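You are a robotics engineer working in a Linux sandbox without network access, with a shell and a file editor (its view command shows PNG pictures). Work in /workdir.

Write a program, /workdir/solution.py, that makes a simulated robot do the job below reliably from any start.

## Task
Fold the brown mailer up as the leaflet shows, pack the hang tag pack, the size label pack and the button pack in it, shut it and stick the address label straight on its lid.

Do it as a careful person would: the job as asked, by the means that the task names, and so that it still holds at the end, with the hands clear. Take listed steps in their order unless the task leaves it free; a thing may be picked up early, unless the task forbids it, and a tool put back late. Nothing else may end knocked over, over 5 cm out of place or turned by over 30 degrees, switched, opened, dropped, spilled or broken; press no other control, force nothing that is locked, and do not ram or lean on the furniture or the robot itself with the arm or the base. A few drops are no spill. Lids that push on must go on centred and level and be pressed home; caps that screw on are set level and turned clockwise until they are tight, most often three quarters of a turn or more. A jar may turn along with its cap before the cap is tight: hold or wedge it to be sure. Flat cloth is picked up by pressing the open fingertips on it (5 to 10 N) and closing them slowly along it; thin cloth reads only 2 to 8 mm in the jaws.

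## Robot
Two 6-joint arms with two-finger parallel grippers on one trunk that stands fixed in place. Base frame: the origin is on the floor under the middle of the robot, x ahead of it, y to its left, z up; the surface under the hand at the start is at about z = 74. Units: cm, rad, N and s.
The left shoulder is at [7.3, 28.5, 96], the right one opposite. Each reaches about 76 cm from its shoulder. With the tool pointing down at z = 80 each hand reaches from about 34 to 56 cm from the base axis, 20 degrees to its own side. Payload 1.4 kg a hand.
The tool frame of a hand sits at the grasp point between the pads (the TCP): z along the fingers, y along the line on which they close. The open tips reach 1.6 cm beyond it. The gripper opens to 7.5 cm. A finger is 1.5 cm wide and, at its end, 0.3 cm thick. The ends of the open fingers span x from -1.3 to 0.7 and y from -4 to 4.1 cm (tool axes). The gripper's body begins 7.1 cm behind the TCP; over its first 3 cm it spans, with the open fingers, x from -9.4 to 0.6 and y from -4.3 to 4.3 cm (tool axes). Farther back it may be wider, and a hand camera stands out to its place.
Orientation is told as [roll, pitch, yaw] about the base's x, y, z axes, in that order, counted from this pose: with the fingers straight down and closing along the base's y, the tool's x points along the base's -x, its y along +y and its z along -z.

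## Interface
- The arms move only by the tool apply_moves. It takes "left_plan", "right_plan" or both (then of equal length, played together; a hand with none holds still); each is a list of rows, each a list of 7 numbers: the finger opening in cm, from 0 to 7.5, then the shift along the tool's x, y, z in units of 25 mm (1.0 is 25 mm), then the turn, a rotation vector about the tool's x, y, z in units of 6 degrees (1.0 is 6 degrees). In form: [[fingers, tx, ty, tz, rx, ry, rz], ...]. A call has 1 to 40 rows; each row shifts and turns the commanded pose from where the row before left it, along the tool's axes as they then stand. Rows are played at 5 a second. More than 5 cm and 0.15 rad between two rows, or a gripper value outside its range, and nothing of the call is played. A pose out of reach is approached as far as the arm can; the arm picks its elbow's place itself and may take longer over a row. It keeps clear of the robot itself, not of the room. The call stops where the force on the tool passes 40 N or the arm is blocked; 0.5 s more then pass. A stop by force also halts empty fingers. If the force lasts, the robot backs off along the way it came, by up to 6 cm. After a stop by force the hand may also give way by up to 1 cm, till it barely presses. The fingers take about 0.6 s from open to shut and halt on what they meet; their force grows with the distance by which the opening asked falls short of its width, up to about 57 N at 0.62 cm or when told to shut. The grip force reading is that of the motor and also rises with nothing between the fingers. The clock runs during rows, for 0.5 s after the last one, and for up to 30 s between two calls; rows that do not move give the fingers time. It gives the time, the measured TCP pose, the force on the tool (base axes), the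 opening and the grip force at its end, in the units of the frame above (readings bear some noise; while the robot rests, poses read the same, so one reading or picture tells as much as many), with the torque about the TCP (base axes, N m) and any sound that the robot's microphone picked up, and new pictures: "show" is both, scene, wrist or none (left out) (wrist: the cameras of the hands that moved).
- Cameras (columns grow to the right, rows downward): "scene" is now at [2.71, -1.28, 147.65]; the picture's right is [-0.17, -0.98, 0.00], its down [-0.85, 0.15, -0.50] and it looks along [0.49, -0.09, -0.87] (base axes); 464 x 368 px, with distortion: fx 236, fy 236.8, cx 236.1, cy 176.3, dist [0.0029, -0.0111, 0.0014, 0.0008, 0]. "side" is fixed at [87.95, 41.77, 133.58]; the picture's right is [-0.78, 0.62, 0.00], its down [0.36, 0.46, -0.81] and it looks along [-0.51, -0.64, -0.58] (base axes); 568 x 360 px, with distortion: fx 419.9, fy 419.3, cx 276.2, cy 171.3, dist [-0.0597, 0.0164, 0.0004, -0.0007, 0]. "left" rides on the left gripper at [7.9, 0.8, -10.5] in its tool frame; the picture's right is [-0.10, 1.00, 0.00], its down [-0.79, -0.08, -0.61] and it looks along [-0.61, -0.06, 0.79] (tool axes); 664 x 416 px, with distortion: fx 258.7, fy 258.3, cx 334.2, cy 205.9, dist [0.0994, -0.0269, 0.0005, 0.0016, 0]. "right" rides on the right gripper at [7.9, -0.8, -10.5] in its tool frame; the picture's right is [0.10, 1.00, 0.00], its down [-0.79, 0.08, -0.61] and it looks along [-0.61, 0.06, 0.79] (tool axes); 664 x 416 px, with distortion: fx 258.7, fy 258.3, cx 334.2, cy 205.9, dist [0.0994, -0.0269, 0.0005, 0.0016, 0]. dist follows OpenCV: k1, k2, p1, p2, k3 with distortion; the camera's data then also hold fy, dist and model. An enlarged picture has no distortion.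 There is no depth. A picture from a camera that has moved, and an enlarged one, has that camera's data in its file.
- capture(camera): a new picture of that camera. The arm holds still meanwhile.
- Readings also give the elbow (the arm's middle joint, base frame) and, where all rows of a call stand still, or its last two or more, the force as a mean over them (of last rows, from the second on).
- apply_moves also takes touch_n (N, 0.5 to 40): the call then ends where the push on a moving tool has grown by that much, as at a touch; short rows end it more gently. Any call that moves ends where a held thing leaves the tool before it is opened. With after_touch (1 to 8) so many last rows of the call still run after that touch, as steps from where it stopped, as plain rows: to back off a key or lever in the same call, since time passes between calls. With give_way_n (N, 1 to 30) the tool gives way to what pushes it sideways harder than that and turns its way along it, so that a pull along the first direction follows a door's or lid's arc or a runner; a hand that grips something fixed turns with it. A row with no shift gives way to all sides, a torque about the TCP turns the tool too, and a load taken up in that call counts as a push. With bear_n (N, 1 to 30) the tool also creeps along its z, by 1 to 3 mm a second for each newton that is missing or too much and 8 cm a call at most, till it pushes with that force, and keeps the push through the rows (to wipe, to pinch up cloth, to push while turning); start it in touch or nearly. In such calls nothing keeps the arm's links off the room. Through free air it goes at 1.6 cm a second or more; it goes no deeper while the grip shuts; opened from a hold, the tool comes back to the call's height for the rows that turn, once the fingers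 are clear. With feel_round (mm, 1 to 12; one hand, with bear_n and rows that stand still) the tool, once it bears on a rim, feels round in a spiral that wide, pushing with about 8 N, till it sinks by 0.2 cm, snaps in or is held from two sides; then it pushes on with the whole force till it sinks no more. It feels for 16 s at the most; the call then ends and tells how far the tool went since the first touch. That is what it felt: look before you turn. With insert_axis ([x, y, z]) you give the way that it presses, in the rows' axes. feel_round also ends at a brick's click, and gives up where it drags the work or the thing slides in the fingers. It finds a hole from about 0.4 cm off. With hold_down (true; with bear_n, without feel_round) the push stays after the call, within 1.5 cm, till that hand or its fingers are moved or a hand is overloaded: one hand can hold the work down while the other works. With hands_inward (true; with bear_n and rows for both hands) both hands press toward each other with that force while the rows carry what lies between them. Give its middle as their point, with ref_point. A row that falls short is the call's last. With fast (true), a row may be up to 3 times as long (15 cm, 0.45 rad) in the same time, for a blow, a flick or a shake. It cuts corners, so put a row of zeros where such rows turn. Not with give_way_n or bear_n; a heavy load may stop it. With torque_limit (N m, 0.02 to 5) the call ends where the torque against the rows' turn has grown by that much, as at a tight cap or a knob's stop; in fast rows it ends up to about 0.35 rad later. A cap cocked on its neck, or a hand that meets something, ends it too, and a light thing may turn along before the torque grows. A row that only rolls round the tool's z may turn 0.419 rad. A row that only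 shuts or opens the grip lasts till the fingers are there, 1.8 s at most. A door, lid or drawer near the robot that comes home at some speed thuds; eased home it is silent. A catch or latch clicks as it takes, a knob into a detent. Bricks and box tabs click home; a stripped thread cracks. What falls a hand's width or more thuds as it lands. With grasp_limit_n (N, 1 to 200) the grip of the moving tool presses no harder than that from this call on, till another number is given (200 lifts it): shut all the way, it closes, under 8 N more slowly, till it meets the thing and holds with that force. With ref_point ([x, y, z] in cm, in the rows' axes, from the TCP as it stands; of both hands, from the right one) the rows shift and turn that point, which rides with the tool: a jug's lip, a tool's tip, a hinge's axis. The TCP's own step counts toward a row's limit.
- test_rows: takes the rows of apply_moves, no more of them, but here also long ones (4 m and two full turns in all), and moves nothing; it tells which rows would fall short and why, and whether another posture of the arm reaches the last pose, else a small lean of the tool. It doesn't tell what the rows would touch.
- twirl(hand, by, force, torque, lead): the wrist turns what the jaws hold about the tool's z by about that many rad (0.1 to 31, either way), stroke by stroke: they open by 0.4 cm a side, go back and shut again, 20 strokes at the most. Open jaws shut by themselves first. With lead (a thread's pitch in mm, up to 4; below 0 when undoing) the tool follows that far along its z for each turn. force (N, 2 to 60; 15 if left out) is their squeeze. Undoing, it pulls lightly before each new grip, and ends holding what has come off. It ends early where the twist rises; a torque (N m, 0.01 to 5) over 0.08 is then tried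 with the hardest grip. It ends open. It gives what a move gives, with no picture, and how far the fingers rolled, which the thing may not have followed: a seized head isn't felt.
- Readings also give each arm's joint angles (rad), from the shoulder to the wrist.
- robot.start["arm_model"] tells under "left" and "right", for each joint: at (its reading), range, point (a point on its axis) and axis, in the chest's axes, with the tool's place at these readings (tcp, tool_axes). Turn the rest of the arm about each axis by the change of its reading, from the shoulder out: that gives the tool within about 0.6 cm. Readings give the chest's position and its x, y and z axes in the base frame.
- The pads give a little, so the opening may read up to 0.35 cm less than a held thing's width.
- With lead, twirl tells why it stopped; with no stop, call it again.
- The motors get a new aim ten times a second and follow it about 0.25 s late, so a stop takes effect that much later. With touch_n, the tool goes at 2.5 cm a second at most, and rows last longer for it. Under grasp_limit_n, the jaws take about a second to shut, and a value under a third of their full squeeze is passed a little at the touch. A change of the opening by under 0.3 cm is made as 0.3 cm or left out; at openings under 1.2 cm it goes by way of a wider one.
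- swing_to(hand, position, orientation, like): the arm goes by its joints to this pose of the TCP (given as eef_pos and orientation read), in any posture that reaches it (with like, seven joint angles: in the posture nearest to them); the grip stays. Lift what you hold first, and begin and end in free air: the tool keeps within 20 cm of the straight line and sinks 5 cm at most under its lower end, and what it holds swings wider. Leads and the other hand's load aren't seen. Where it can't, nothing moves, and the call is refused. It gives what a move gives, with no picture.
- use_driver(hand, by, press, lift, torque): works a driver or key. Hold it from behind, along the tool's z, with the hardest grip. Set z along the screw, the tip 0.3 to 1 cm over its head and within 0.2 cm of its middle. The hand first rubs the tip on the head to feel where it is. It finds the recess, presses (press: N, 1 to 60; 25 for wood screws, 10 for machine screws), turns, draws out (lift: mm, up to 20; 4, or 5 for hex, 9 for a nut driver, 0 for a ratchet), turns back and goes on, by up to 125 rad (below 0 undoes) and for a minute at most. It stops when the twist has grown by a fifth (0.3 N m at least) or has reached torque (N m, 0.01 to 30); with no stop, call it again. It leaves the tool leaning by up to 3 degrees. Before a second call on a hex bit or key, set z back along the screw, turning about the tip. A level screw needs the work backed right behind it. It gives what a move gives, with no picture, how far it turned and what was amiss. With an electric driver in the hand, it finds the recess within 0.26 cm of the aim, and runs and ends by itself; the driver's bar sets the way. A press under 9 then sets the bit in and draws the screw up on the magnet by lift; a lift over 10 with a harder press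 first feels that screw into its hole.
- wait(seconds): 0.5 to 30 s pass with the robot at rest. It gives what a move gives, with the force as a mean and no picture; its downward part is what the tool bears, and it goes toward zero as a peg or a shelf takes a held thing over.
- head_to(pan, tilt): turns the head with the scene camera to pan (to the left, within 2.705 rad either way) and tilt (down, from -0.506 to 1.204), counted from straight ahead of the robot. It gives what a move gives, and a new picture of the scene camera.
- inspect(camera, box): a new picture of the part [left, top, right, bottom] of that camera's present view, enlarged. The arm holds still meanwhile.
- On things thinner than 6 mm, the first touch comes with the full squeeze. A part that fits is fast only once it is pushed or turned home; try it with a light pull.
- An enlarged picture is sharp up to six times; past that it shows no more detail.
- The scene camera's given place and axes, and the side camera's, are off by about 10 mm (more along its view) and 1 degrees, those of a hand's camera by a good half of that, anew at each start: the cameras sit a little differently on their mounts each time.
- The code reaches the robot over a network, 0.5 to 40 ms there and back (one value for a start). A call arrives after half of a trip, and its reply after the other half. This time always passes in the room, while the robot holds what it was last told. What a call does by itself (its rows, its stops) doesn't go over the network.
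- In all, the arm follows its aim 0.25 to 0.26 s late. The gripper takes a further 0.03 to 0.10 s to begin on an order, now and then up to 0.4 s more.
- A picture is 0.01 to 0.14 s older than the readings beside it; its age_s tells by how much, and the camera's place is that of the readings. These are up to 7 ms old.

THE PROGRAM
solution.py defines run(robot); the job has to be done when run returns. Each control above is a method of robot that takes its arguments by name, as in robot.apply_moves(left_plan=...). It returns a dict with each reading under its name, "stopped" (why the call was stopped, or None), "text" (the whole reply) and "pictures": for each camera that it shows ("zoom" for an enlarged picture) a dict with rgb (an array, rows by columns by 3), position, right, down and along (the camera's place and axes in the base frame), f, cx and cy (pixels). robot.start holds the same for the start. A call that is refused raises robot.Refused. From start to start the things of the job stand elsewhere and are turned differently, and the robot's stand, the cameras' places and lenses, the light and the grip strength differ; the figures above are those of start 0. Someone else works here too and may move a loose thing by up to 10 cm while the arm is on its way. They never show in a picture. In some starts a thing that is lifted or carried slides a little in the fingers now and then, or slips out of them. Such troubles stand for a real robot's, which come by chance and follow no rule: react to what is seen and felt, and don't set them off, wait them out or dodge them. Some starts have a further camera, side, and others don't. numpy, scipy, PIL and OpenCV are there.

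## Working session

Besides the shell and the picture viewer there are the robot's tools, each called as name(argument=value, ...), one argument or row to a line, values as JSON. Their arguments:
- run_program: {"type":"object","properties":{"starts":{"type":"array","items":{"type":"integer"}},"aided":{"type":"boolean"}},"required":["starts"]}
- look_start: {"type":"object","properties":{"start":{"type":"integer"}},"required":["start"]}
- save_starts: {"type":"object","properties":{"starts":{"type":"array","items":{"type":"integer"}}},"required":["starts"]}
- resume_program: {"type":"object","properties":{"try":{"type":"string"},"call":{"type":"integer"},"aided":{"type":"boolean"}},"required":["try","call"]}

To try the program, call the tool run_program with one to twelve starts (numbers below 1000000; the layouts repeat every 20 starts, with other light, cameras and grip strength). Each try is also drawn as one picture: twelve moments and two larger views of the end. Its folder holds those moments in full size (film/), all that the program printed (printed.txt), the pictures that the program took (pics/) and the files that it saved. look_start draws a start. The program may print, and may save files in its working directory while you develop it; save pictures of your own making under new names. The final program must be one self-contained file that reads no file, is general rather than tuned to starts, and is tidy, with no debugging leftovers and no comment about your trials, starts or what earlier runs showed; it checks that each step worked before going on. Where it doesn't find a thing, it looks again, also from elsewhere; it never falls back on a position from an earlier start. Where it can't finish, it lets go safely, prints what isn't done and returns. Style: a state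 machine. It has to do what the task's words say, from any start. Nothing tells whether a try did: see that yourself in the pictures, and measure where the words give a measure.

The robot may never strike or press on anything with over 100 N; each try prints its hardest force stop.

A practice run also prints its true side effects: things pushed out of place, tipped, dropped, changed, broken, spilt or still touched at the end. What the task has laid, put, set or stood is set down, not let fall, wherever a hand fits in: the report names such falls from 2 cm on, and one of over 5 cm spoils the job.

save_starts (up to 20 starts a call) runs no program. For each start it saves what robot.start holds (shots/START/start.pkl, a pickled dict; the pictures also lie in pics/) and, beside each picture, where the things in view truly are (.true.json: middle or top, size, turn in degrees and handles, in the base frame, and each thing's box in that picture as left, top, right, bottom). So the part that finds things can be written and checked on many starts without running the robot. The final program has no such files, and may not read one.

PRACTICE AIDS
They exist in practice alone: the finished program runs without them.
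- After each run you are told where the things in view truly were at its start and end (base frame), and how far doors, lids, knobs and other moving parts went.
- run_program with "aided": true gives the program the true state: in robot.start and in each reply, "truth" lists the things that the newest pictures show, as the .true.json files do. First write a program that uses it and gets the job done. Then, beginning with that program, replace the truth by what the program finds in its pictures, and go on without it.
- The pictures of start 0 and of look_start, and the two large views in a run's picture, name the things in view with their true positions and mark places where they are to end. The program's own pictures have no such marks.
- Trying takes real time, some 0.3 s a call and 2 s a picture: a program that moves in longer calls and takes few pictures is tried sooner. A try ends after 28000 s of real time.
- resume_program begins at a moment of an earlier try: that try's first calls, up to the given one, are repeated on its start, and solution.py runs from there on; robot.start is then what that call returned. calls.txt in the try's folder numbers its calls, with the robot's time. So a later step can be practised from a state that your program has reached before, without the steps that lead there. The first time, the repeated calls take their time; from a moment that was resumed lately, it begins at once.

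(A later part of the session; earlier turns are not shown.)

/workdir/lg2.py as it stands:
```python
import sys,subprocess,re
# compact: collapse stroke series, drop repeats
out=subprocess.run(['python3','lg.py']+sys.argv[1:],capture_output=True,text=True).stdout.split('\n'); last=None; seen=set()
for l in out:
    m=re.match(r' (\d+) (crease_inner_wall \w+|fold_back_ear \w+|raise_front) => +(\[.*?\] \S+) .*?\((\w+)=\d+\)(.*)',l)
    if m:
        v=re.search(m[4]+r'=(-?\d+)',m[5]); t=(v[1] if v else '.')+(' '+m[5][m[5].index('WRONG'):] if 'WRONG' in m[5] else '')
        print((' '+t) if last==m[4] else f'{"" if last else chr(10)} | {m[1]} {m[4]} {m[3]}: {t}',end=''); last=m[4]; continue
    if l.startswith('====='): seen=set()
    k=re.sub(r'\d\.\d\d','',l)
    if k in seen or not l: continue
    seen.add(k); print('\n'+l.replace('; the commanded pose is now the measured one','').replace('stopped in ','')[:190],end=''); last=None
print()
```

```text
truly, at the end (base frame, cm): brown mailer middle [36.2, -4.9, 76.7], turned -99.0 degrees; hang tag pack middle [48.3, -44.8, 74.8], turned -17.0 degrees; brown mailer inside top [36.6, -4.9, 76.7], turned -99.0 degrees; size label pack middle [51.9, -33.3, 74.8], turned 96.0 degrees; button pack middle [41.6, -34.4, 74.8], turned -129.0 degrees; address label middle [55.2, 16.0, 81.5], turned -66.0 degrees; brown mailer right inner wall middle [35.5, -22.4, 80.8], turned to 29.9 degrees (shut 90.0, open 0.0); brown mailer left inner wall middle [41.9, 9.9, 82.9], turned to 32.0 degrees (shut 90.0, open 0.0); brown mailer left front ear middle [35.7, 4.1, 81.7], turned to 83.1 degrees (shut 90.0, open 0.0); brown mailer right wall top middle [34.7, -19.9, 78.6], turned to 0.8 degrees (shut 90.0, open 0.0); brown mailer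 right front ear middle [32.8, -13.2, 81.7], turned to 83.8 degrees (shut 90.0, open 0.0); brown mailer left wall top middle [40.3, 8.9, 80.2], turned to 3.8 degrees (shut 90.0, open 0.0); brown mailer right outer wall middle [34.8, -16.6, 77.6], turned to 18.8 degrees (shut 90.0, open 0.0); brown mailer left outer wall middle [38.9, 6.3, 78.3], turned to 35.2 degrees (shut 90.0, open 0.0); brown mailer front wall middle [31.9, -4.1, 82.3], turned to 74.7 degrees (shut 90.0, open 0.0); brown mailer right back ear middle [42.4, -17.0, 74.4], turned to 5.9 degrees (shut 90.0, open 0.0)
truly, parts that move: brown mailer right inner wall turns from 90 (shut) to 0 (open) degrees: 0 at the start, -0.4 to 65.9 on the way, 29.9 at the end; brown mailer left front ear turns from 90 (shut) to 0 (open) degrees: -0 at the start, -10.5 to 90.4 on the way, 83.1 at the end; brown mailer right wall top turns from 90 (shut) to 0 (open) degrees: 0 at the start, -0.5 to 4.4 on the way, 0.8 at the end; brown mailer right outer wall turns from 90 (shut) to 0 (open) degrees: -0 at the start, -0.1 to 88.8 on the way, 18.8 at the end; brown mailer front wall turns from 90 (shut) to 0 (open) degrees: 0 at the start, 0 to 140.3 on the way, 74.7 at the end; brown mailer right front ear turns from 90 (shut) to 0 (open) degrees: -0 at the start, -10.5 to 101.8 on the way, 83.8 at the end; brown mailer left outer wall turns from 90 (shut) to 0 (open) degrees: -0 at the start, -1 to 90.5 on the way, 35.2 at the end; brown mailer left wall top turns from 90 (shut) to 0 (open) degrees: 0 at the start, 0 to 16.4 on the way, 3.8 at the end

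start 142: the program ran to its end; ended at 1233 s after 862 calls; force stops 0; side effects: none; picture: runs/121_start142/film.png
truly, at the start (base frame, cm): brown mailer middle [25.5, -2.3, 74.1], turned -96.0 degrees; hang tag pack middle [39.0, -32.9, 74.8], turned 47.0 degrees; brown mailer inside top [25.9, -2.3, 74.3], turned -96.0 degrees; size label pack middle [52.4, -30.7, 74.8], turned -74.0 degrees; button pack middle [24.0, -33.9, 74.8], turned -62.0 degrees; address label middle [46.4, 27.2, 81.5], turned -109.0 degrees; brown mailer left outer wall middle [26.8, 9.6, 74.1], turned to -0.0 degrees (shut 90.0, open 0.0); brown mailer back wall middle [34.3, -3.2, 74.1], turned to -0.0 degrees (shut 90.0, open 0.0); brown mailer right inner wall middle [23.6, -21.1, 74.1], turned to 0.0 degrees (shut 90.0, open 0.0); brown mailer right back ear middle [33.0, -14.1, 74.1], turned to 0.0 degrees (shut 90.0, open 0.0); brown mailer left back ear middle [35.3, 7.7, 74.1], turned to 0.0 degrees (shut 90.0, open 0.0); brown mailer right wall top middle [23.9, -17.7, 74.1], turned to 0.0 degrees (shut 90.0, open 0.0); brown mailer left wall top middle [27.2, 13.1, 74.1], turned to 0.0 degrees (shut 90.0, open 0.0); brown mailer front wall middle [16.8, -1.4, 74.1], turned to 0.0 degrees (shut 90.0, open 0.0); brown mailer right outer wall middle [24.3, -14.2, 74.1], turned to -0.0 degrees (shut 90.0, open 0.0); brown mailer left front ear middle [18.1, 9.5, 74.1], turned to -0.0 degrees (shut 90.0, open 0.0)
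truly, at the end (base frame, cm): brown mailer middle [43.1, -3.9, 74.1], turned -90.0 degrees; address label middle [43.7, -6.4, 80.4], turned -89.0 degrees; brown mailer left wall top middle [43.0, 4.6, 80.5], turned to 77.3 degrees (shut 90.0, open 0.0); brown mailer right wall top middle [43.2, -12.5, 80.5], turned to 78.1 degrees (shut 90.0, open 0.0); brown mailer left front ear middle [39.8, 4.5, 77.2], turned to 89.5 degrees (shut 90.0, open 0.0); brown mailer right front ear middle [40.0, -12.5, 77.2], turned to 89.5 degrees (shut 90.0, open 0.0); brown mailer left outer wall middle [43.0, 4.9, 77.3], turned to 89.7 degrees (shut 90.0, open 0.0); brown mailer left lid wing middle [43.1, 3.7, 77.9], turned to 90.7 degrees (shut 90.0, open 0.0); brown mailer left inner wall middle [43.0, 4.2, 77.5], turned to 101.9 degrees (shut 90.0, open 0.0); brown mailer right outer wall middle [43.2, -12.8, 77.3], turned to 89.7 degrees (shut 90.0, open 0.0); brown mailer right lid wing middle [43.3, -11.6, 77.9], turned to 89.8 degrees (shut 90.0, open 0.0); brown mailer right inner wall middle [43.2, -12.1, 77.5], turned to 101.1 degrees (shut 90.0, open 0.0); brown mailer front wall middle [37.4, -4.0, 77.3], turned to 89.3 degrees (shut 90.0, open 0.0); brown mailer lid middle [43.1, -3.9, 80.2], turned to 91.4 degrees (shut 90.0, open 0.0); brown mailer tuck flap middle [37.7, -4.0, 77.2], turned to 88.2 degrees (shut 90.0, open 0.0); label feeder middle [50.4, 25.8, 77.7], turned -109.0 degrees
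truly, parts that move: brown mailer left outer wall turns from 90 (shut) to 0 (open) degrees: -0 at the start, -0.1 to 90.7 on the way, 89.7 at the end; brown mailer back wall turns from 90 (shut) to 0 (open) degrees: -0 at the start, -0.1 to 91.2 on the way, 91 at the end; brown mailer right inner wall turns from 90 (shut) to 0 (open) degrees: 0 at the start, -0.1 to 122.7 on the way, 101.1 at the end; brown mailer right back ear turns from 90 (shut) to 0 (open) degrees: 0 at the start, 0 to 162.9 on the way, 89.5 at the end; brown mailer left back ear turns from 90 (shut) to 0 (open) degrees: 0 at the start, 0 to 165.2 on the way, 90 at the end; brown mailer right wall top turns from 90 (shut) to 0 (open) degrees: 0 at the start, -0.2 to 80.9 on the way, 78.1 at the end; brown mailer left wall top turns from 90 (shut) to 0 (open) degrees: 0 at the start, -0.8 to 79.4 on the way, 77.3 at the end; brown mailer front wall turns from 90 (shut) to 0 (open) degrees: 0 at the start, 0 to 145.5 on the way, 89.3 at the end

start 147: the program ran to its end; ended at 972 s after 630 calls; force stops 0; side effects: none; picture: runs/121_start147/film.png
truly, at the start (base frame, cm): brown mailer middle [44.1, 2.3, 74.1], turned -88.0 degrees; hang tag pack middle [51.4, -30.1, 74.8], turned -30.0 degrees; brown mailer inside top [44.5, 2.3, 74.3], turned -88.0 degrees; size label pack middle [59.5, -17.2, 74.8], turned -83.0 degrees; button pack middle [31.9, -20.0, 74.8], turned 162.0 degrees; address label middle [60.1, 31.5, 81.5], turned -116.0 degrees; brown mailer left front ear middle [35.1, 13.0, 74.1], turned to -0.0 degrees (shut 90.0, open 0.0); brown mailer front wall middle [35.3, 2.0, 74.1], turned to 0.0 degrees (shut 90.0, open 0.0); brown mailer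 left outer wall middle [43.7, 14.2, 74.1], turned to -0.0 degrees (shut 90.0, open 0.0); brown mailer left wall top middle [43.6, 17.7, 74.1], turned to 0.0 degrees (shut 90.0, open 0.0); brown mailer right front ear middle [35.7, -9.0, 74.1], turned to -0.0 degrees (shut 90.0, open 0.0); brown mailer left inner wall middle [43.5, 21.2, 74.1], turned to 0.0 degrees (shut 90.0, open 0.0); brown mailer right inner wall middle [44.6, -16.7, 74.1], turned to 0.0 degrees (shut 90.0, open 0.0); brown mailer right wall top middle [44.5, -13.2, 74.1], turned to 0.0 degrees (shut 90.0, open 0.0); brown mailer right outer wall middle [44.4, -9.7, 74.1], turned to -0.0 degrees (shut 90.0, open 0.0); brown mailer left back ear middle [52.4, 13.5, 74.1], turned to 0.0 degrees (shut 90.0, open 0.0)
truly, at the end (base frame, cm): brown mailer middle [38.1, -3.0, 75.7], turned -89.0 degrees; hang tag pack middle [51.4, -30.1, 74.8], turned -30.0 degrees; brown mailer inside top [38.5, -2.9, 75.7], turned -89.0 degrees; size label pack middle [29.4, -34.0, 74.8], turned 1.0 degrees; button pack middle [57.2, -24.3, 74.8], turned 90.0 degrees; address label middle [60.1, 31.5, 81.5], turned -116.0 degrees; brown mailer left inner wall middle [39.9, 12.0, 83.0], turned to 35.1 degrees (shut 90.0, open 0.0); brown mailer right inner wall middle [40.4, -18.2, 82.7], turned to 31.8 degrees (shut 90.0, open 0.0); brown mailer left wall top middle [39.0, 10.9, 79.9], turned to 0.1 degrees (shut 90.0, open 0.0); brown mailer left front ear middle [35.3, 5.7, 80.0], turned to 84.3 degrees (shut 90.0, open 0.0); brown mailer right wall top middle [39.5, -17.0, 79.6], turned to 2.3 degrees (shut 90.0, open 0.0); brown mailer right front ear middle [35.6, -11.8, 80.0], turned to 83.6 degrees (shut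 90.0, open 0.0); brown mailer left outer wall middle [38.5, 8.3, 77.7], turned to 40.7 degrees (shut 90.0, open 0.0); brown mailer right outer wall middle [38.9, -14.3, 77.6], turned to 37.9 degrees (shut 90.0, open 0.0); brown mailer front wall middle [33.0, -3.1, 80.4], turned to 79.3 degrees (shut 90.0, open 0.0); brown mailer right back ear middle [46.7, -11.6, 76.6], turned to 83.6 degrees (shut 90.0, open 0.0)
truly, parts that move: brown mailer left front ear turns from 90 (shut) to 0 (open) degrees: -0 at the start, -24.5 to 92.9 on the way, 84.3 at the end; brown mailer front wall turns from 90 (shut) to 0 (open) degrees: 0 at the start, 0 to 145.6 on the way, 79.3 at the end; brown mailer left outer wall turns from 90 (shut) to 0 (open) degrees: -0 at the start, -0.1 to 90.9 on the way, 40.7 at the end; brown mailer left wall top turns from 90 (shut) to 0 (open) degrees: 0 at the start, -1.1 to 11.8 on the way, 0.1 at the end; brown mailer right front ear turns from 90 (shut) to 0 (open) degrees: -0 at the start, -24.5 to 101.3 on the way, 83.6 at the end; brown mailer left inner wall turns from 90 (shut) to 0 (open) degrees: 0 at the start, -0.2 to 77.5 on the way, 35.1 at the end; brown mailer right inner wall turns from 90 (shut) to 0 (open) degrees: 0 at the start, -0.6 to 73.9 on the way, 31.8 at the end; brown mailer right wall top turns from 90 (shut) to 0 (open) degrees: 0 at the start, 0 to 9.2 on the way, 2.3 at the end

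start 131: the program ran to its end; ended at 1381 s after 956 calls; force stops 1, the hardest at 40 N; side effects: none; picture: runs/121_start131/film.png
truly, at the start (base frame, cm): brown mailer middle [51.0, -2.3, 74.1], turned 30.0 degrees; hang tag pack middle [46.2, -30.6, 74.8], turned -24.0 degrees; brown mailer inside top [50.8, -2.0, 74.3], turned 30.0 degrees; size label pack middle [64.8, -24.6, 74.8], turned -66.0 degrees; button pack middle [31.5, -25.2, 74.8], turned 102.0 degrees; address label middle [58.3, 26.5, 81.5], turned -90.0 degrees; brown mailer left lid wing middle [33.5, 7.7, 74.1], turned to 0.0 degrees (shut 90.0, open 0.0); brown mailer left back ear middle [37.1, -0.4, 74.1], turned to 0.0 degrees (shut 90.0, open 0.0); brown mailer lid middle [42.2, 12.7, 74.1], turned to -0.0 degrees (shut 90.0, open 0.0); brown mailer tuck flap middle [38.0, 19.9, 74.1], turned to -0.0 degrees (shut 90.0, open 0.0); brown mailer back wall middle [46.5, 5.3, 74.1], turned to -0.0 degrees (shut 90.0, open 0.0); brown mailer left wall top middle [37.6, -10.1, 74.1], turned to 0.0 degrees (shut 90.0, open 0.0); brown mailer left inner wall middle [34.7, -11.9, 74.1], turned to 0.0 degrees (shut 90.0, open 0.0); brown mailer left outer wall middle [40.6, -8.4, 74.1], turned to -0.0 degrees (shut 90.0, open 0.0); brown mailer left front ear middle [45.9, -15.3, 74.1], turned to -0.0 degrees (shut 90.0, open 0.0); brown mailer right lid wing middle [50.8, 17.9, 74.1], turned to 0.0 degrees (shut 90.0, open 0.0)
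truly, at the end (base frame, cm): brown mailer middle [43.1, -3.6, 74.1], turned -90.0 degrees; address label middle [43.4, -5.8, 80.4], turned -90.0 degrees; brown mailer left wall top middle [43.1, 4.9, 80.5], turned to 77.7 degrees (shut 90.0, open 0.0); brown mailer right wall top middle [43.0, -12.1, 80.5], turned to 77.0 degrees (shut 90.0, open 0.0); brown mailer left front ear middle [39.9, 4.9, 77.2], turned to 89.5 degrees (shut 90.0, open 0.0); brown mailer right front ear middle [39.8, -12.1, 77.2], turned to 89.5 degrees (shut 90.0, open 0.0); brown mailer left outer wall middle [43.1, 5.2, 77.3], turned to 89.7 degrees (shut 90.0, open 0.0); brown mailer left inner wall middle [43.1, 4.5, 77.5], turned to 101.5 degrees (shut 90.0, open 0.0); brown mailer left lid wing middle [43.2, 3.9, 77.9], turned to 93.6 degrees (shut 90.0, open 0.0); brown mailer right outer wall middle [43.0, -12.5, 77.3], turned to 89.7 degrees (shut 90.0, open 0.0); brown mailer right lid wing middle [43.1, -11.3, 77.9], turned to 91.7 degrees (shut 90.0, open 0.0); brown mailer right inner wall middle [43.0, -11.8, 77.5], turned to 102.2 degrees (shut 90.0, open 0.0); brown mailer front wall middle [37.4, -3.6, 77.3], turned to 89.3 degrees (shut 90.0, open 0.0); brown mailer lid middle [43.1, -3.6, 80.2], turned to 91.4 degrees (shut 90.0, open 0.0); brown mailer tuck flap middle [37.7, -3.6, 77.2], turned to 88.2 degrees (shut 90.0, open 0.0); brown mailer back wall middle [48.6, -3.6, 77.3], turned to 91.0 degrees (shut 90.0, open 0.0)
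truly, parts that move: brown mailer left lid wing turns from 90 (shut) to 0 (open) degrees: 0 at the start, -1.4 to 172 on the way, 93.6 at the end; brown mailer left back ear turns from 90 (shut) to 0 (open) degrees: 0 at the start, 0 to 162.1 on the way, 90 at the end; brown mailer lid turns from 90 (shut) to 0 (open) degrees: -0 at the start, -1.7 to 91.4 on the way, 91.4 at the end; brown mailer tuck flap turns from 90 (shut) to 0 (open) degrees: -0 at the start, -1.8 to 118 on the way, 88.2 at the end; brown mailer back wall turns from 90 (shut) to 0 (open) degrees: -0 at the start, -0.1 to 91.2 on the way, 91 at the end; brown mailer left wall top turns from 90 (shut) to 0 (open) degrees: 0 at the start, -1.2 to 79.8 on the way, 77.7 at the end; brown mailer left inner wall turns from 90 (shut) to 0 (open) degrees: 0 at the start, 0 to 125.7 on the way, 101.5 at the end; brown mailer left outer wall turns from 90 (shut) to 0 (open) degrees: -0 at the start, -0.1 to 90.8 on the way, 89.7 at the end

start 133: the program ran to its end; ended at 1173 s after 829 calls; force stops 0; side effects: none; picture: runs/121_start133/film.png
truly, at the start (base frame, cm): brown mailer middle [26.7, 4.0, 74.1], turned -95.0 degrees; hang tag pack middle [29.6, -31.1, 74.8], turned 45.0 degrees; brown mailer inside top [27.1, 4.0, 74.3], turned -95.0 degrees; size label pack middle [52.3, -17.0, 74.8], turned 117.0 degrees; button pack middle [38.4, -19.0, 74.8], turned 73.0 degrees; address label middle [50.3, 24.2, 81.5], turned -60.0 degrees; brown mailer front wall middle [18.0, 4.8, 74.1], turned to 0.0 degrees (shut 90.0, open 0.0); brown mailer left outer wall middle [27.8, 15.9, 74.1], turned to -0.0 degrees (shut 90.0, open 0.0); brown mailer back wall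 middle [35.5, 3.2, 74.1], turned to -0.0 degrees (shut 90.0, open 0.0); brown mailer left front ear middle [19.1, 15.7, 74.1], turned to -0.0 degrees (shut 90.0, open 0.0); brown mailer left back ear middle [36.3, 14.1, 74.1], turned to 0.0 degrees (shut 90.0, open 0.0); brown mailer left wall top middle [28.1, 19.4, 74.1], turned to 0.0 degrees (shut 90.0, open 0.0); brown mailer right outer wall middle [25.6, -8.0, 74.1], turned to -0.0 degrees (shut 90.0, open 0.0); brown mailer right front ear middle [17.0, -6.1, 74.1], turned to -0.0 degrees (shut 90.0, open 0.0); brown mailer left inner wall middle [28.4, 22.8, 74.1], turned to 0.0 degrees (shut 90.0, open 0.0); brown mailer right inner wall middle [24.9, -14.8, 74.1], turned to 0.0 degrees (shut 90.0, open 0.0)
truly, at the end (base frame, cm): brown mailer middle [41.6, -4.1, 74.1], turned -96.0 degrees; address label middle [41.8, -6.6, 80.4], turned -96.0 degrees; brown mailer right wall top middle [40.8, -12.6, 80.5], turned to 78.3 degrees (shut 90.0, open 0.0); brown mailer left wall top middle [42.4, 4.4, 80.5], turned to 78.3 degrees (shut 90.0, open 0.0); brown mailer right front ear middle [37.6, -12.3, 77.2], turned to 89.5 degrees (shut 90.0, open 0.0); brown mailer left front ear middle [39.3, 4.7, 77.2], turned to 89.5 degrees (shut 90.0, open 0.0); brown mailer right outer wall middle [40.7, -12.9, 77.3], turned to 89.7 degrees (shut 90.0, open 0.0); brown mailer right inner wall middle [40.8, -12.2, 77.5], turned to 100.9 degrees (shut 90.0, open 0.0); brown mailer right lid wing middle [41.0, -11.6, 77.9], turned to 94.5 degrees (shut 90.0, open 0.0); brown mailer left outer wall middle [42.5, 4.7, 77.3], turned to 89.7 degrees (shut 90.0, open 0.0); brown mailer left inner wall middle [42.4, 4.0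, 77.5], turned to 100.9 degrees (shut 90.0, open 0.0); brown mailer left lid wing middle [42.4, 3.4, 77.9], turned to 94.5 degrees (shut 90.0, open 0.0); brown mailer lid middle [41.6, -4.1, 80.2], turned to 91.4 degrees (shut 90.0, open 0.0); brown mailer front wall middle [35.9, -3.6, 77.3], turned to 89.3 degrees (shut 90.0, open 0.0); brown mailer tuck flap middle [36.2, -3.6, 77.2], turned to 88.2 degrees (shut 90.0, open 0.0); brown mailer back wall middle [47.2, -4.7, 77.3], turned to 91.0 degrees (shut 90.0, open 0.0)
truly, parts that move: brown mailer front wall turns from 90 (shut) to 0 (open) degrees: 0 at the start, 0 to 145.1 on the way, 89.3 at the end; brown mailer left outer wall turns from 90 (shut) to 0 (open) degrees: -0 at the start, -1.1 to 91 on the way, 89.7 at the end; brown mailer back wall turns from 90 (shut) to 0 (open) degrees: -0 at the start, -0.1 to 91.2 on the way, 91 at the end; brown mailer left front ear turns from 90 (shut) to 0 (open) degrees: -0 at the start, -23.1 to 93.1 on the way, 89.5 at the end; brown mailer left back ear turns from 90 (shut) to 0 (open) degrees: 0 at the start, 0 to 162.5 on the way, 90 at the end; brown mailer left wall top turns from 90 (shut) to 0 (open) degrees: 0 at the start, 0 to 80.4 on the way, 78.3 at the end; brown mailer right outer wall turns from 90 (shut) to 0 (open) degrees: -0 at the start, -0.1 to 90.4 on the way, 89.7 at the end; brown mailer right front ear turns from 90 (shut) to 0 (open) degrees: -0 at the start, -23.1 to 101.5 on the way, 89.5 at the end

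start 134: the program ran to its end; ended at 1064 s after 701 calls; force stops 0; side effects: none; picture: runs/121_start134/film.png
truly, at the start (base frame, cm): brown mailer middle [41.5, -3.3, 74.1], turned -79.0 degrees; hang tag pack middle [57.6, -28.7, 74.8], turned -165.0 degrees; brown mailer inside top [41.9, -3.2, 74.3], turned -79.0 degrees; size label pack middle [74.4, -24.7, 74.8], turned 171.0 degrees; button pack middle [37.8, -33.5, 74.8], turned 111.0 degrees; address label middle [54.2, 25.5, 81.5], turned -53.0 degrees; brown mailer left front ear middle [30.9, 5.8, 74.1], turned to -0.0 degrees (shut 90.0, open 0.0); brown mailer left outer wall middle [39.2, 8.4, 74.1], turned to -0.0 degrees (shut 90.0, open 0.0); brown mailer left wall top middle [38.5, 11.9, 74.1], turned to 0.0 degrees (shut 90.0, open 0.0); brown mailer left inner wall middle [37.8, 15.2, 74.1], turned to 0.0 degrees (shut 90.0, open 0.0); brown mailer front wall middle [33.0, -5.0, 74.1], turned to 0.0 degrees (shut 90.0, open 0.0); brown mailer left back ear middle [47.9, 9.2, 74.1], turned to 0.0 degrees (shut 90.0, open 0.0); brown mailer right front ear middle [35.2, -15.8, 74.1], turned to -0.0 degrees (shut 90.0, open 0.0); brown mailer right inner wall middle [45.3, -21.9, 74.1], turned to 0.0 degrees (shut 90.0, open 0.0); brown mailer back wall middle [50.2, -1.6, 74.1], turned to -0.0 degrees (shut 90.0, open 0.0); brown mailer right wall top middle [44.6, -18.5, 74.1], turned to 0.0 degrees (shut 90.0, open 0.0)
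truly, at the end (base frame, cm): brown mailer middle [37.2, -4.9, 74.1], turned -87.0 degrees; hang tag pack middle [57.6, -28.7, 74.8], turned -165.0 degrees; brown mailer inside top [37.6, -4.8, 74.3], turned -87.0 degrees; size label pack middle [74.4, -24.7, 74.8], turned 171.0 degrees; button pack middle [37.8, -33.5, 74.8], turned 111.0 degrees; address label middle [54.2, 25.5, 81.5], turned -53.0 degrees; brown mailer left inner wall middle [36.5, 9.7, 81.9], turned to 34.5 degrees (shut 90.0, open 0.0); brown mailer right inner wall middle [37.9, -19.5, 81.8], turned to 36.9 degrees (shut 90.0, open 0.0); brown mailer left wall top middle [36.5, 8.8, 78.7], turned to 1.8 degrees (shut 90.0, open 0.0); brown mailer right wall top middle [37.9, -18.7, 78.6], turned to 1.0 degrees (shut 90.0, open 0.0); brown mailer right front ear middle [33.8, -13.8, 77.6], turned to 84.7 degrees (shut 90.0, open 0.0); brown mailer left front ear middle [32.9, 3.7, 77.6], turned to 83.4 degrees (shut 90.0, open 0.0); brown mailer right outer wall middle [37.7, -16.1, 76.3], turned to 41.6 degrees (shut 90.0, open 0.0); brown mailer left outer wall middle [36.6, 6.3, 76.3], turned to 42.6 degrees (shut 90.0, open 0.0); brown mailer front wall middle [30.9, -5.2, 77.2], turned to 78.0 degrees (shut 90.0, open 0.0); brown mailer left back ear middle [45.4, 4.2, 76.6], turned to 85.5 degrees (shut 90.0, open 0.0)
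truly, parts that move: brown mailer left front ear turns from 90 (shut) to 0 (open) degrees: -0 at the start, -20.9 to 90.1 on the way, 83.4 at the end; brown mailer left outer wall turns from 90 (shut) to 0 (open) degrees: -0 at the start, -0.1 to 90.4 on the way, 42.6 at the end; brown mailer left wall top turns from 90 (shut) to 0 (open) degrees: 0 at the start, -0.7 to 5.6 on the way, 1.8 at the end; brown mailer left inner wall turns from 90 (shut) to 0 (open) degrees: 0 at the start, -0.5 to 72.6 on the way, 34.5 at the end; brown mailer front wall turns from 90 (shut) to 0 (open) degrees: 0 at the start, 0 to 144.2 on the way, 78 at the end; brown mailer left back ear turns from 90 (shut) to 0 (open) degrees: 0 at the start, 0 to 164.8 on the way, 85.5 at the end; brown mailer right front ear turns from 90 (shut) to 0 (open) degrees: -0 at the start, -20.9 to 103.9 on the way, 84.7 at the end; brown mailer right inner wall turns from 90 (shut) to 0 (open) degrees: 0 at the start, -0.5 to 76.8 on the way, 36.9 at the end

start 137: the program ran to its end; ended at 910 s after 646 calls; force stops 0; side effects: none; picture: runs/121_start137/film.png
truly, at the start (base frame, cm): brown mailer middle [25.3, 1.1, 74.1], turned -89.0 degrees; hang tag pack middle [59.2, -18.5, 74.8], turned -172.0 degrees; brown mailer inside top [25.7, 1.1, 74.3], turned -89.0 degrees; size label pack middle [46.0, -37.0, 74.8], turned 10.0 degrees; button pack middle [42.9, -21.6, 74.8], turned 34.0 degrees; address label middle [49.9, 25.8, 81.5], turned -75.0 degrees; brown mailer right inner wall middle [25.8, -17.8, 74.1], turned to 0.0 degrees (shut 90.0, open 0.0); brown mailer right back ear middle [34.3, -9.7, 74.1], turned to 0.0 degrees (shut 90.0, open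 0.0); brown mailer right wall top middle [25.7, -14.4, 74.1], turned to 0.0 degrees (shut 90.0, open 0.0); brown mailer left outer wall middle [25.1, 13.1, 74.1], turned to -0.0 degrees (shut 90.0, open 0.0); brown mailer left back ear middle [33.8, 12.3, 74.1], turned to 0.0 degrees (shut 90.0, open 0.0); brown mailer right outer wall middle [25.6, -10.9, 74.1], turned to -0.0 degrees (shut 90.0, open 0.0); brown mailer back wall middle [34.2, 1.3, 74.1], turned to -0.0 degrees (shut 90.0, open 0.0); brown mailer left wall top middle [25.0, 16.6, 74.1], turned to 0.0 degrees (shut 90.0, open 0.0); brown mailer right lid wing middle [43.0, -8.6, 74.1], turned to 0.0 degrees (shut 90.0, open 0.0); brown mailer left front ear middle [16.4, 11.9, 74.1], turned to -0.0 degrees (shut 90.0, open 0.0)
truly, at the end (base frame, cm): brown mailer middle [34.3, -3.8, 74.2], turned -95.0 degrees; hang tag pack middle [53.3, -22.7, 74.8], turned 178.0 degrees; brown mailer inside top [34.7, -3.9, 74.3], turned -95.0 degrees; size label pack middle [46.0, -37.0, 74.8], turned 10.0 degrees; button pack middle [28.1, -34.1, 74.8], turned -2.0 degrees; address label middle [49.9, 25.8, 81.5], turned -75.0 degrees; brown mailer right inner wall middle [32.8, -22.1, 76.0], turned to 35.4 degrees (shut 90.0, open 0.0); brown mailer left front ear middle [27.9, 7.7, 76.7], turned to 0.4 degrees (shut 90.0, open 0.0); brown mailer left inner wall middle [35.7, 14.4, 76.0], turned to 36.8 degrees (shut 90.0, open 0.0); brown mailer right front ear middle [26.2, -14.2, 76.7], turned to -0.8 degrees (shut 90.0, open 0.0); brown mailer right wall top middle [33.0, -19.3, 74.2], turned to -0.3 degrees (shut 90.0, open 0.0); brown mailer left wall top middle [35.5, 11.6, 74.2], turned to 0.7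 degrees (shut 90.0, open 0.0); brown mailer right outer wall middle [33.3, -15.8, 74.2], turned to 0.1 degrees (shut 90.0, open 0.0); brown mailer left outer wall middle [35.2, 8.1, 74.1], turned to -0.0 degrees (shut 90.0, open 0.0); brown mailer right back ear middle [42.2, -13.2, 76.6], turned to 84.8 degrees (shut 90.0, open 0.0); brown mailer left back ear middle [43.6, 4.3, 76.6], turned to 81.9 degrees (shut 90.0, open 0.0)
truly, parts that move: brown mailer right inner wall turns from 90 (shut) to 0 (open) degrees: 0 at the start, -0.1 to 77.5 on the way, 35.4 at the end; brown mailer right back ear turns from 90 (shut) to 0 (open) degrees: 0 at the start, 0 to 161.8 on the way, 84.8 at the end; brown mailer right wall top turns from 90 (shut) to 0 (open) degrees: 0 at the start, -0.8 to 6 on the way, -0.3 at the end; brown mailer left outer wall turns from 90 (shut) to 0 (open) degrees: -0 at the start, -0.1 to 0.2 on the way, -0 at the end; brown mailer left back ear turns from 90 (shut) to 0 (open) degrees: 0 at the start, 0 to 162.9 on the way, 81.9 at the end; brown mailer right outer wall turns from 90 (shut) to 0 (open) degrees: -0 at the start, -0.1 to 0.4 on the way, 0.1 at the end; brown mailer back wall turns from 90 (shut) to 0 (open) degrees: -0 at the start, -0.2 to 0.1 on the way, 0 at the end; brown mailer left wall top turns from 90 (shut) to 0 (open) degrees: 0 at the start, -0.5 to 3.4 on the way, 0.7 at the end
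```

```bash
cd /workdir; for n in 135 137 134; do python3 lg2.py 121_start$n | cut -c1-260 | tail -22; done
```

```text
 499 roll_wall right
 STOP 505 row 5 (right hand): the held thing left the tool
 STOP 507 row 3 (right hand): the held thing left the tool
 SOUND 516 heard: click, click
 seat right True calls 10 8/10 8/6 8/6 20/20 26/26 29/30 29/30 29/30 29/28
 =>  [39.8 -4.4] -2 (ro=90 rt=85 ri=95) front=88 rfe=90 rbe=90 ro=90 rt=82 ri=90 0.75 WRONG ri=98/90
 526 pinch_wall right =>  [39.6 -4.4] -2 (back=87) back=87 li=32 rt=89 ri=92 0.79 WRONG ri=98/92 rt=82/89
 536 roll_wall left
 STOP 541 row 8 (left hand): the held thing left the tool
 STOP 543 row 2 (left hand): the held thing left the tool
 SOUND 548 heard: click, click
 seat left True calls 4 8/8 8/9 8/9 20/21
 STOP 549 row 4 (left hand): the held thing left the tool
 =>  [40.2 -4.4] -3 (lo=90 lt=85 li=95) back=89 tuck=-2 lfe=90 lbe=90 lo=90 lt=82 li=93 0.79 WRONG ri=98/92 rt=82/89
 =>  [40.2 -4.4] -3 lt=86 li=98 rt=87
 575 pack hang tag pack 180.26927770490366 0 0 575 take_pack hang tag pack 180.26927770490366 0
PRINT While packing the packs: the hang tag pack is not where it was
 578 recover =>  [40.2 -4.4] -3 (base=0 lid=1 tuck=-2 lw=1) 
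 605 shift_pack hang tag pack 605 draw_pack_in hang tag pack 611 shift_pack hang tag pack 611 draw_pack_in hang tag pack 617 shift_pack hang tag pack 617 draw_pack_in hang tag pack 623 shift
PRINT Gave up packing the hang tag pack. Not done: packing the packs; folding the lid's wings; shutting the lid; sticking the label on; pressing the label down
label in box frame [10.43 30.88 7.5 ] 26.0 0
END PACKS 633 909.8
 524 recover =>  [35.2 -4.3] -2 (base=0 front=60 back=-1 lid=-0) front=60
 543 fold_front_ear right
 STOP 557 row 3 (right hand): the arm was blocked
PRINT While folding the front ears: row 3 (right hand): the arm was blocked
 557 recover
 STOP 560 row 3 (right hand): the arm was blocked (forearm on something outside)
PRINT While freeing the right hand: row 3 (right hand): the arm was blocked (forearm on something outside)
 =>  [35.3 -4.3] -3 (base=0 front=60 back=-0 lid=-1) front=59
 576 fold_front_ear right
 STOP 590 row 3 (right hand): the arm was blocked (forearm on something outside)
PRINT While folding the front ears: row 3 (right hand): the arm was blocked (forearm on something outside)
 590 recover
 STOP 593 row 3 (right hand): the arm was blocked (forearm on something outside)
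 =>  [35.3 -4.4] -3 (base=0 front=59 back=-1 lid=-0) front=59
 609 fold_front_ear right
 STOP 623 row 3 (right hand): the arm was blocked
 623 recover
 STOP 626 row 3 (right hand): the arm was blocked (forearm on something outside)
 =>  [35.3 -4.4] -2 (base=0 front=59 back=-1 lid=-0) front=59 back=-2
PRINT Gave up folding the right front ear. Not done: folding the front ears; creasing the outer walls; locking the side walls; packing the packs; folding the lid's wings; shutting the lid; s
label in box frame [12.96 30.85 7.5 ] 20.0 0
END FRONT_EARS 646 909.8
 =>  [37.5 -4.7] 1 (front=75) front=66
 514 set_front =>  [37.5 -4.8] 2 (front=84) front=80 lfe=-6 rfe=-6
 532 fold_front_ear right =>  [37.5 -5.1] 2 (rfe=86) rfe=85
 552 fold_front_ear left =>  [37.5 -5. ] 2 (lfe=86) lfe=83
 571 crease_outer_wall right =>  [37.7 -5.2] 3 (ro=42 ri=36) ro=42 ri=37
 591 crease_outer_wall left =>  [37.8 -5.2] 2 (lo=42 li=36) lo=43 lt=2 li=34
 611 hold_back_up
PRINT While locking the side walls: the right hand does not reach [ 47.3 -23.6 75.1]
 611 recover =>  [37.8 -5.2] 2 (base=0 front=78 back=-1 lid=0) front=78
 625 hold_back_up
 625 recover =>  [37.7 -5.1] 2 (base=0 front=78 back=-1 lid=0) front=78
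 643 hold_back_up
PRINT While locking the side walls: the right hand does not reach [ 47.3 -23.6 75.2]
 643 recover =>  [37.8 -5.2] 2 (base=0 front=78 back=0 lid=-1) front=78
 661 hold_back_up
PRINT While locking the side walls: the right hand does not reach [ 47.3 -23.7 75.1]
 661 recover =>  [37.6 -5.1] 2 (base=0 front=78 back=-1 lid=0) front=78 lid=-2
 679 hold_back_up
 679 recover =>  [37.7 -5.2] 2 (base=0 front=78 back=1 lid=-2) front=78
PRINT Gave up holding the box. Not done: locking the side walls; packing the packs; folding the lid's wings; shutting the lid; sticking the label on; pressing the label down
label in box frame [18.57 29.47 7.5 ] 34.0 0
END SIDE_WALLS 701 1063.7
```

```bash
cd /workdir && python3 lg2.py 121_start134 | cut -c1-230 | head -12; grep -E "LOOK" runs/121_start134/log.txt | sed -n '/rbe/p' | cut -c1-230 | sed -n '1,8p;20,24p'; echo; python3 lg2.py 121_start137 | cut -c1-230 | head -32
```

```text
===== 121_start134
gauge (([41.5, -3.3, 74. ]), ([42.03, -3.66, 74. ]), (-0.2099470919365558)) bounds 29.0 -44.5 80.0 (29.5, 85, -44)
cal right 0.99 [-0.8 0.8 -0.3 -1. -0.8 2.4]
cal left 0.99 [ 0. 0.8 -1.1 -0.1 -1. -3.6]
 90 slide_blank =>  [36.6 -3.8] 4 
 106 slide_blank =>  [36.3 -4.1] -1 
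 | 122 ri [36.3 -4.4] -0: . . . 5 6 26 36 | 213 li [36.1 -4.2] 0: 2 3 20 34 | 265 rbe [36. -5.1] 0: . . . . . . . . 4
 382 slide_blank =>  [36. -4.] -0 
 | 398 rbe [36. -4.1] 0: 6 | 411 lbe [36. -4.5] 0: 19 41 78 86 | 461 front [35.9 -4.5] 0: . 15 33
 500 raise_front
 STOP 504 row 19 (right hand): the held thing left the tool
  LOOK 278 t=394 [36.  -5.1] 0  | pred rbe=11 | front=-2 li=34 ri=36 | share 0.96
  LOOK 291 t=414 [36.1 -5.2] 0  | pred rbe=11 | li=34 ri=36 | share 0.96
  LOOK 304 t=433 [36.1 -5.4] 0  | pred rbe=11 | li=34 ri=36 | share 0.95
  LOOK 317 t=453 [36.1 -5.6] 0  | pred rbe=11 | li=34 ri=36 | share 0.96
  LOOK 330 t=472 [36.1 -5.8] 0  | pred rbe=11 | li=33 ri=36 | share 0.97
  LOOK 343 t=491 [36.1 -6.1] 0  | pred rbe=11 | li=33 ri=36 | share 0.97
  LOOK 356 t=510 [36.1 -6.3] 0  | pred rbe=11 | li=33 ri=36 | share 0.97
  LOOK 369 t=529 [36.2 -6.5] 0  | pred rbe=11 | li=33 ri=35 | share 0.97
  LOOK 532 t=789 [37.5 -4.8] 2  | pred front=84 | front=80 lfe=-6 lbe=86 li=32 rfe=-6 rbe=5 ri=35 | share 0.95
  LOOK 552 t=826 [37.5 -5.1] 2  | pred rfe=86 | front=80 lfe=-6 lbe=86 li=32 rfe=85 rbe=5 ri=35 | share 0.94
  LOOK 571 t=862 [37.5 -5. ] 2  | pred lfe=86 | front=79 lfe=83 lbe=86 li=32 rfe=85 rbe=6 ri=35 | share 0.96
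  LOOK 591 t=892 [37.7 -5.2] 3  | pred ro=42 ri=36 | front=78 lfe=83 lbe=86 li=32 rfe=85 rbe=6 ro=42 ri=37 | share 0.96
  LOOK 611 t=926 [37.8 -5.2] 2  | pred lo=42 li=36 | front=78 lfe=83 lbe=86 lo=43 lt=2 li=34 rfe=85 rbe=6 ro=42 ri=37 | share 0.95


===== 121_start137
gauge (([25.3, 1.1, 74. ]), ([26.13, 0.26, 74. ]), (2.314788496422011)) bounds 20.5 -44.5 69.5 (15, 68, -44)
cal right 0.99 [ 1.5 0.1 -0.8 1.3 -1.2 -1.3]
cal left 0.98 [-2.1 0.2 0.3 1.5 0.7 4.4]
 90 shift_pack hang tag pack 90 take_pack hang tag pack 189.8259169849447 20 109 shift_pack button pack 109 take_pack button pack 216.25252411502981 0 128 slide_blank =>  [35.7 -2.1] -4 
 144 slide_blank =>  [36. -4.2] -0 front=-3 tuck=2
 | 160 ri [36. -4.1] -0: 23 37 | 186 li [36.1 -3.9] -0: 7 28 38 | 225 rbe [35.9 -4.6] -1: 4 18 30 69 82 | 289 lbe [35.8 -4.5] -1: 8 35 | 315 rbe [35.7 -4.6] -1: 85 | 327 lbe [35.7 -4.5] -1: 70 82 | 351 front [35.6 -4.6] -1: -5 -3 
 467 set_front =>  [35.2 -4.6] -2 (front=84) front=59
 485 set_front =>  [35.3 -4.7] -2 (front=84) front=60
 503 set_front =>  [35.3 -4.7] -2 (front=84) front=60
 521 fold_front_ear right
PRINT While folding the front ears: the right hand does not reach [ 23.8 -17.1 83.7]
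 524 recover =>  [35.2 -4.3] -2 (base=0 front=60 back=-1 lid=-0) front=60
 543 fold_front_ear right
 STOP 557 row 3 (right hand): the arm was blocked
PRINT While folding the front ears: row 3 (right hand): the arm was blocked
 557 recover
 STOP 560 row 3 (right hand): the arm was blocked (forearm on something outside)
PRINT While freeing the right hand: row 3 (right hand): the arm was blocked (forearm on something outside)
 =>  [35.3 -4.3] -3 (base=0 front=60 back=-0 lid=-1) front=59
 576 fold_front_ear right
 STOP 590 row 3 (right hand): the arm was blocked (forearm on something outside)
PRINT While folding the front ears: row 3 (right hand): the arm was blocked (forearm on something outside)
 590 recover
 STOP 593 row 3 (right hand): the arm was blocked (forearm on something outside)
 =>  [35.3 -4.4] -3 (base=0 front=59 back=-1 lid=-0) front=59
 609 fold_front_ear right
 STOP 623 row 3 (right hand): the arm was blocked
 623 recover
 STOP 626 row 3 (right hand): the arm was blocked (forearm on something outside)
 =>  [35.3 -4.4] -2 (base=0 front=59 back=-1 lid=-0) front=59 back=-2
```

```bash
cd /workdir && for n in 141 140 147; do python3 lg2.py 121_start$n | cut -c1-250 | sed -n '/set_front/,$p' | head -24; echo; done
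```

```text
 447 set_front =>  [35.6 -5.8] 1 (front=84) front=80 lfe=-9 rfe=-9
 465 fold_front_ear right =>  [35.6 -5.9] 1 (rfe=86) rfe=84
 485 fold_front_ear left =>  [35.6 -5.8] 1 (lfe=86) front=78 lfe=84
 504 crease_outer_wall right =>  [35.6 -5.9] 0 (ro=42 ri=39) ro=42 ri=34
 524 crease_outer_wall left =>  [35.5 -5.7] 1 (lo=42 li=31) lo=44 li=32
 544 hold_back_up =>  [34.5 -2.5] -11 (back=86) back=56 tuck=-2 lbe=90 lo=41 rbe=65 ro=29 ri=29 0.44 0.71
 =>  [34.5 -2.5] -11 TILT 24 (back=58) back=58 lfe=82 0.29 0.50
PRINT While locking the side walls: the mailer is not clearly seen
 574 recover =>  [34.5 -2.5] -11 TILT 24 (base=0 front=78 back=58 lid=-3) front=78 back=58 lid=-3 0.49 0.49
PRINT While looking again: the mailer is not clearly seen
 =>  [34.5 -2.5] -11 TILT 24 (base=0 front=78 back=58 lid=-3) front=78 back=58 lid=-3 0.50 0.50
PRINT Gave up recovering. Not done: locking the side walls; packing the packs; folding the lid's wings; shutting the lid; sticking the label on; pressing the label down
label in box frame [ 8.43 32.1 7.5 ] -6.0 0
END SIDE_WALLS 634 1228.0

 409 set_front
 STOP 417 row 4 (left hand): the force on the tool passed its limit at 40 N (the readings are from after the stop)
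PRINT While raising the front wall: row 4 (left hand): the force on the tool passed its limit at 40 N (the readings are from after the stop)
 417 recover =>  [40. -4.5] 6 (base=0 front=66 back=-0 lid=-0) front=77 lfe=-2 rfe=-2 rbe=34
 447 slide_blank =>  [36.8 -4.2] 2 
 463 fold_front_ear right =>  [36.8 -4.2] 2 (rfe=86) rfe=84
 483 fold_front_ear left =>  [36.8 -4.2] 2 (lfe=86) lfe=84
 502 crease_outer_wall right =>  [37. -4.3] 2 (ro=42 ri=29) ro=42 ri=31
 522 crease_outer_wall left =>  [37. -4.1] 3 (lo=42 li=38) lo=42 li=32
 542 hold_back_up =>  [34.8 -2.3] -5 (back=86) lbe=103 lo=34 rbe=33 ro=34 rw=2 0.74 WRONG lbe=83/103
 =>  [34.8 -2.6] -5 (back=0) lbe=88 lo=31 lw=2
 572 hold_back_up =>  [35.6 -3.1] -10 (back=86) back=61 lo=35 rfe=86 rbe=-2 ro=11 rw=4 0.54 0.74
 =>  [35.6 -3.1] -10 TILT 27 (back=60) back=60 tuck=-5 lbe=87 rfe=84 rbe=6 ro=19 0.25 0.37 WRONG ro=11/19 rbe=-2/6
PRINT While locking the side walls: the mailer is not clearly seen
 602 recover =>  [35.6 -3.1] -10 TILT 27 (base=0 front=75 back=60 lid=1) front=75 back=60 0.51 0.51 WRONG ro=11/19 rbe=-2/6
PRINT While looking again: the mailer is not clearly seen
 =>  [35.6 -3.1] -10 TILT 27 (base=0 front=75 back=60 lid=1) front=75 back=60 0.37 0.37 WRONG ro=11/19 rbe=-2/6
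PRINT Gave up recovering. Not done: locking the side walls; packing the packs; folding the lid's wings; shutting the lid; sticking the label on; pressing the label down
label in box frame [15.5 23.61 7.5 ] 33.0 0
END SIDE_WALLS 658 1200.3

 503 set_front =>  [36.9 -3.2] 1 (front=84) front=81 lfe=-8 rfe=-8 0.94 WRONG lt=-6/1
 521 fold_front_ear right =>  [36.8 -3.2] 1 (rfe=86) rfe=84 0.95 WRONG lt=-6/1
 541 fold_front_ear left =>  [36.8 -3.1] 1 (lfe=86) lfe=84 0.96 WRONG lt=-5/1
 560 crease_outer_wall right =>  [36.9 -3.3] 1 (ro=42 ri=38) ro=43 ri=32 0.94 WRONG lt=-6/1
 580 crease_outer_wall left =>  [36.9 -3.2] 1 (lo=42 li=41) lo=43 li=35
 600 hold_back_up
PRINT While locking the side walls: the left hand does not reach [48.9 13.6 80.9]
 605 recover =>  [36.9 -3.2] 1 TILT 16 (base=0 front=80 back=46 lid=0) front=79 back=46 lo=41 ro=38 0.51 0.51
PRINT While looking again: the mailer is not clearly seen
 =>  [36.9 -3.2] 1 TILT 16 (base=0 front=80 back=46 lid=0) front=79 back=46 0.52 0.52
PRINT Gave up recovering. Not done: locking the side walls; packing the packs; folding the lid's wings; shutting the lid; sticking the label on; pressing the label down
label in box frame [22.6 34.11 7.5 ] -27.0 0
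END SIDE_WALLS 630 971.6
```

```bash
cd /workdir && for n in 141 140 147 135 136 138 139 142 131 133; do echo -n "$n: "; grep -E "^cal" runs/121_start$n/log.txt | tr '\n' ' ' | sed 's/  */ /g'; echo;  python3 lg2.py 121_start$n | grep "^ |" | sed 's/\[[^]]*\] -\?[0-9]*:/:/g' | tr '\n' ' ' | cut -c1-330; echo; done; python3 lg2.py 121_start137 | grep "^ |" | sed 's/\[[^]]*\] -\?[0-9]*:/:/g' | tr '\n' ' '
```

```text
141: cal right 0.99 [-0.4 0.5 -0.2 2.4 0.3 4.1] cal left 0.98 [-0. 0.6 -0.3 -0. -0.8 0.7] 
 | 125 ri : . . 22 37 | 177 li : . 18 32 | 216 rbe : . . . . . 3 4 22 38 72 | 345 lbe : . 30 76 84 | 396 front : 8 23 44 64 

140: cal right 0.98 [-0.1 1. -0.4 2. 2. -2.9] cal left 0.98 [-0.3 0.3 -0.5 -1. -1. -1.1] 
 | 112 ri : 13 30 | 138 li : . 12 28 35 | 190 rbe : . . . . . . 5 6 20 37 | 320 lbe : 16 40 76 83 | 370 front : 12 28 66 

147: cal right 0.98 [ 0.7 0.5 -0.8 0.9 1.1 4.9] cal left 1.00 [-1.3 0.8 -0.9 -0.5 -2.7 -1.7] 
 | 144 ri : . 3 24 35 | 196 li : 13 28 37 | 235 rbe : 4 28 70 84  | 462 front : 14 WRONG lt=-6/1 30 WRONG lt=-6/1 68 WRONG lt=-5/1 

135: cal right 0.99 [-0.5 0.4 -0.6 0.5 1.6 2.6] cal left 0.97 [-0.1 0.7 -0.1 -4.2 -2. 0.6] 
 | 125 ri : . 23 41 | 164 li : 2 19 30 | 203 rbe : . 4 18 40 77 84 | 279 lbe : 8 34 70 82 | 329 front : 6 9 26 64 

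136: cal right 0.99 [-0.8 0.4 -0.2 1.9 -0.6 -3.3] cal left 0.99 [ 0.6 0.7 -1. 1.4 0.8 -1.1] 
 | 144 ri : 24 33 | 170 li : 19 37 | 196 rbe : 4 11 31 72 83 | 260 lbe : 21 35 71 84 | 310 front : . 14 29 42 63 

138: cal right 0.99 [-1. 0.7 -0.6 -1.2 -1. -0.1] cal left 0.99 [-0.1 0.7 -0.6 0.6 -1.8 0.9] 
 | 125 ri : . . . 24 38 | 190 li : . . . . . 20 36 | 281 rbe : . 4 18 39 71 82 | 357 lbe : 7  | 394 lbe : 75 82 | 421 front : 2 7 24 41 64 

139: cal right 0.97 [ 0.7 0.6 -0.5 -2. -0.9 -1.3] cal left 0.99 [-1.7 1. -0.5 4. -1.6 -1.2] 
 | 141 ri : . . . 8 29 | 206 li : 21 35 | 232 rbe : . . 2 19 41 73 83 | 321 lbe : 22 39 76 86 | 371 front : 3 16 32 63 

142: cal right 0.98 [-1.1 0.8 -0.4 -0.8 -2.1 -1.5] cal left 0.97 [ 0. 0.2 -0.6 3.6 -1.2 1.9] 
 | 106 ri : . 23 34 | 145 li : . 20 35 | 184 rbe : . . 5 21 41 75 84 | 273 lbe : 7 34 76 85 | 323 front : -3 9 28 

131: cal right 0.99 [ 0.4 0.5 -1. -0.8 1.1 0.8] cal left 0.98 [-0.3 0.4 -0.4 1.2 0.2 1.5] 
 | 225 ri : . 23 41 | 264 li : 17 28 34 | 303 rbe : 9 33 72 82 | 353 lbe : 13 37 73 82 | 403 front : 9 24 42 65 

133: cal right 0.98 [ 0.4 0.7 -0.9 -3.5 0.6 0.7] cal left 0.98 [-0.5 0.3 -0.1 -2.6 -0.5 1.6] 
 | 163 ri : 24 35 | 189 li : . . 12 29 | 241 rbe : 6 28 39 74 83 | 304 lbe : 14  | 341 lbe : 76 83 | 367 front : 9 23 61 

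 | 160 ri : 23 37 | 186 li : 7 28 38 | 225 rbe : 4 18 30 69 82 | 289 lbe : 8 35 | 315 rbe : 85 | 327 lbe : 70 82 | 351 front : -5 -3 -3 -2 -3 . 16 32 60 
```

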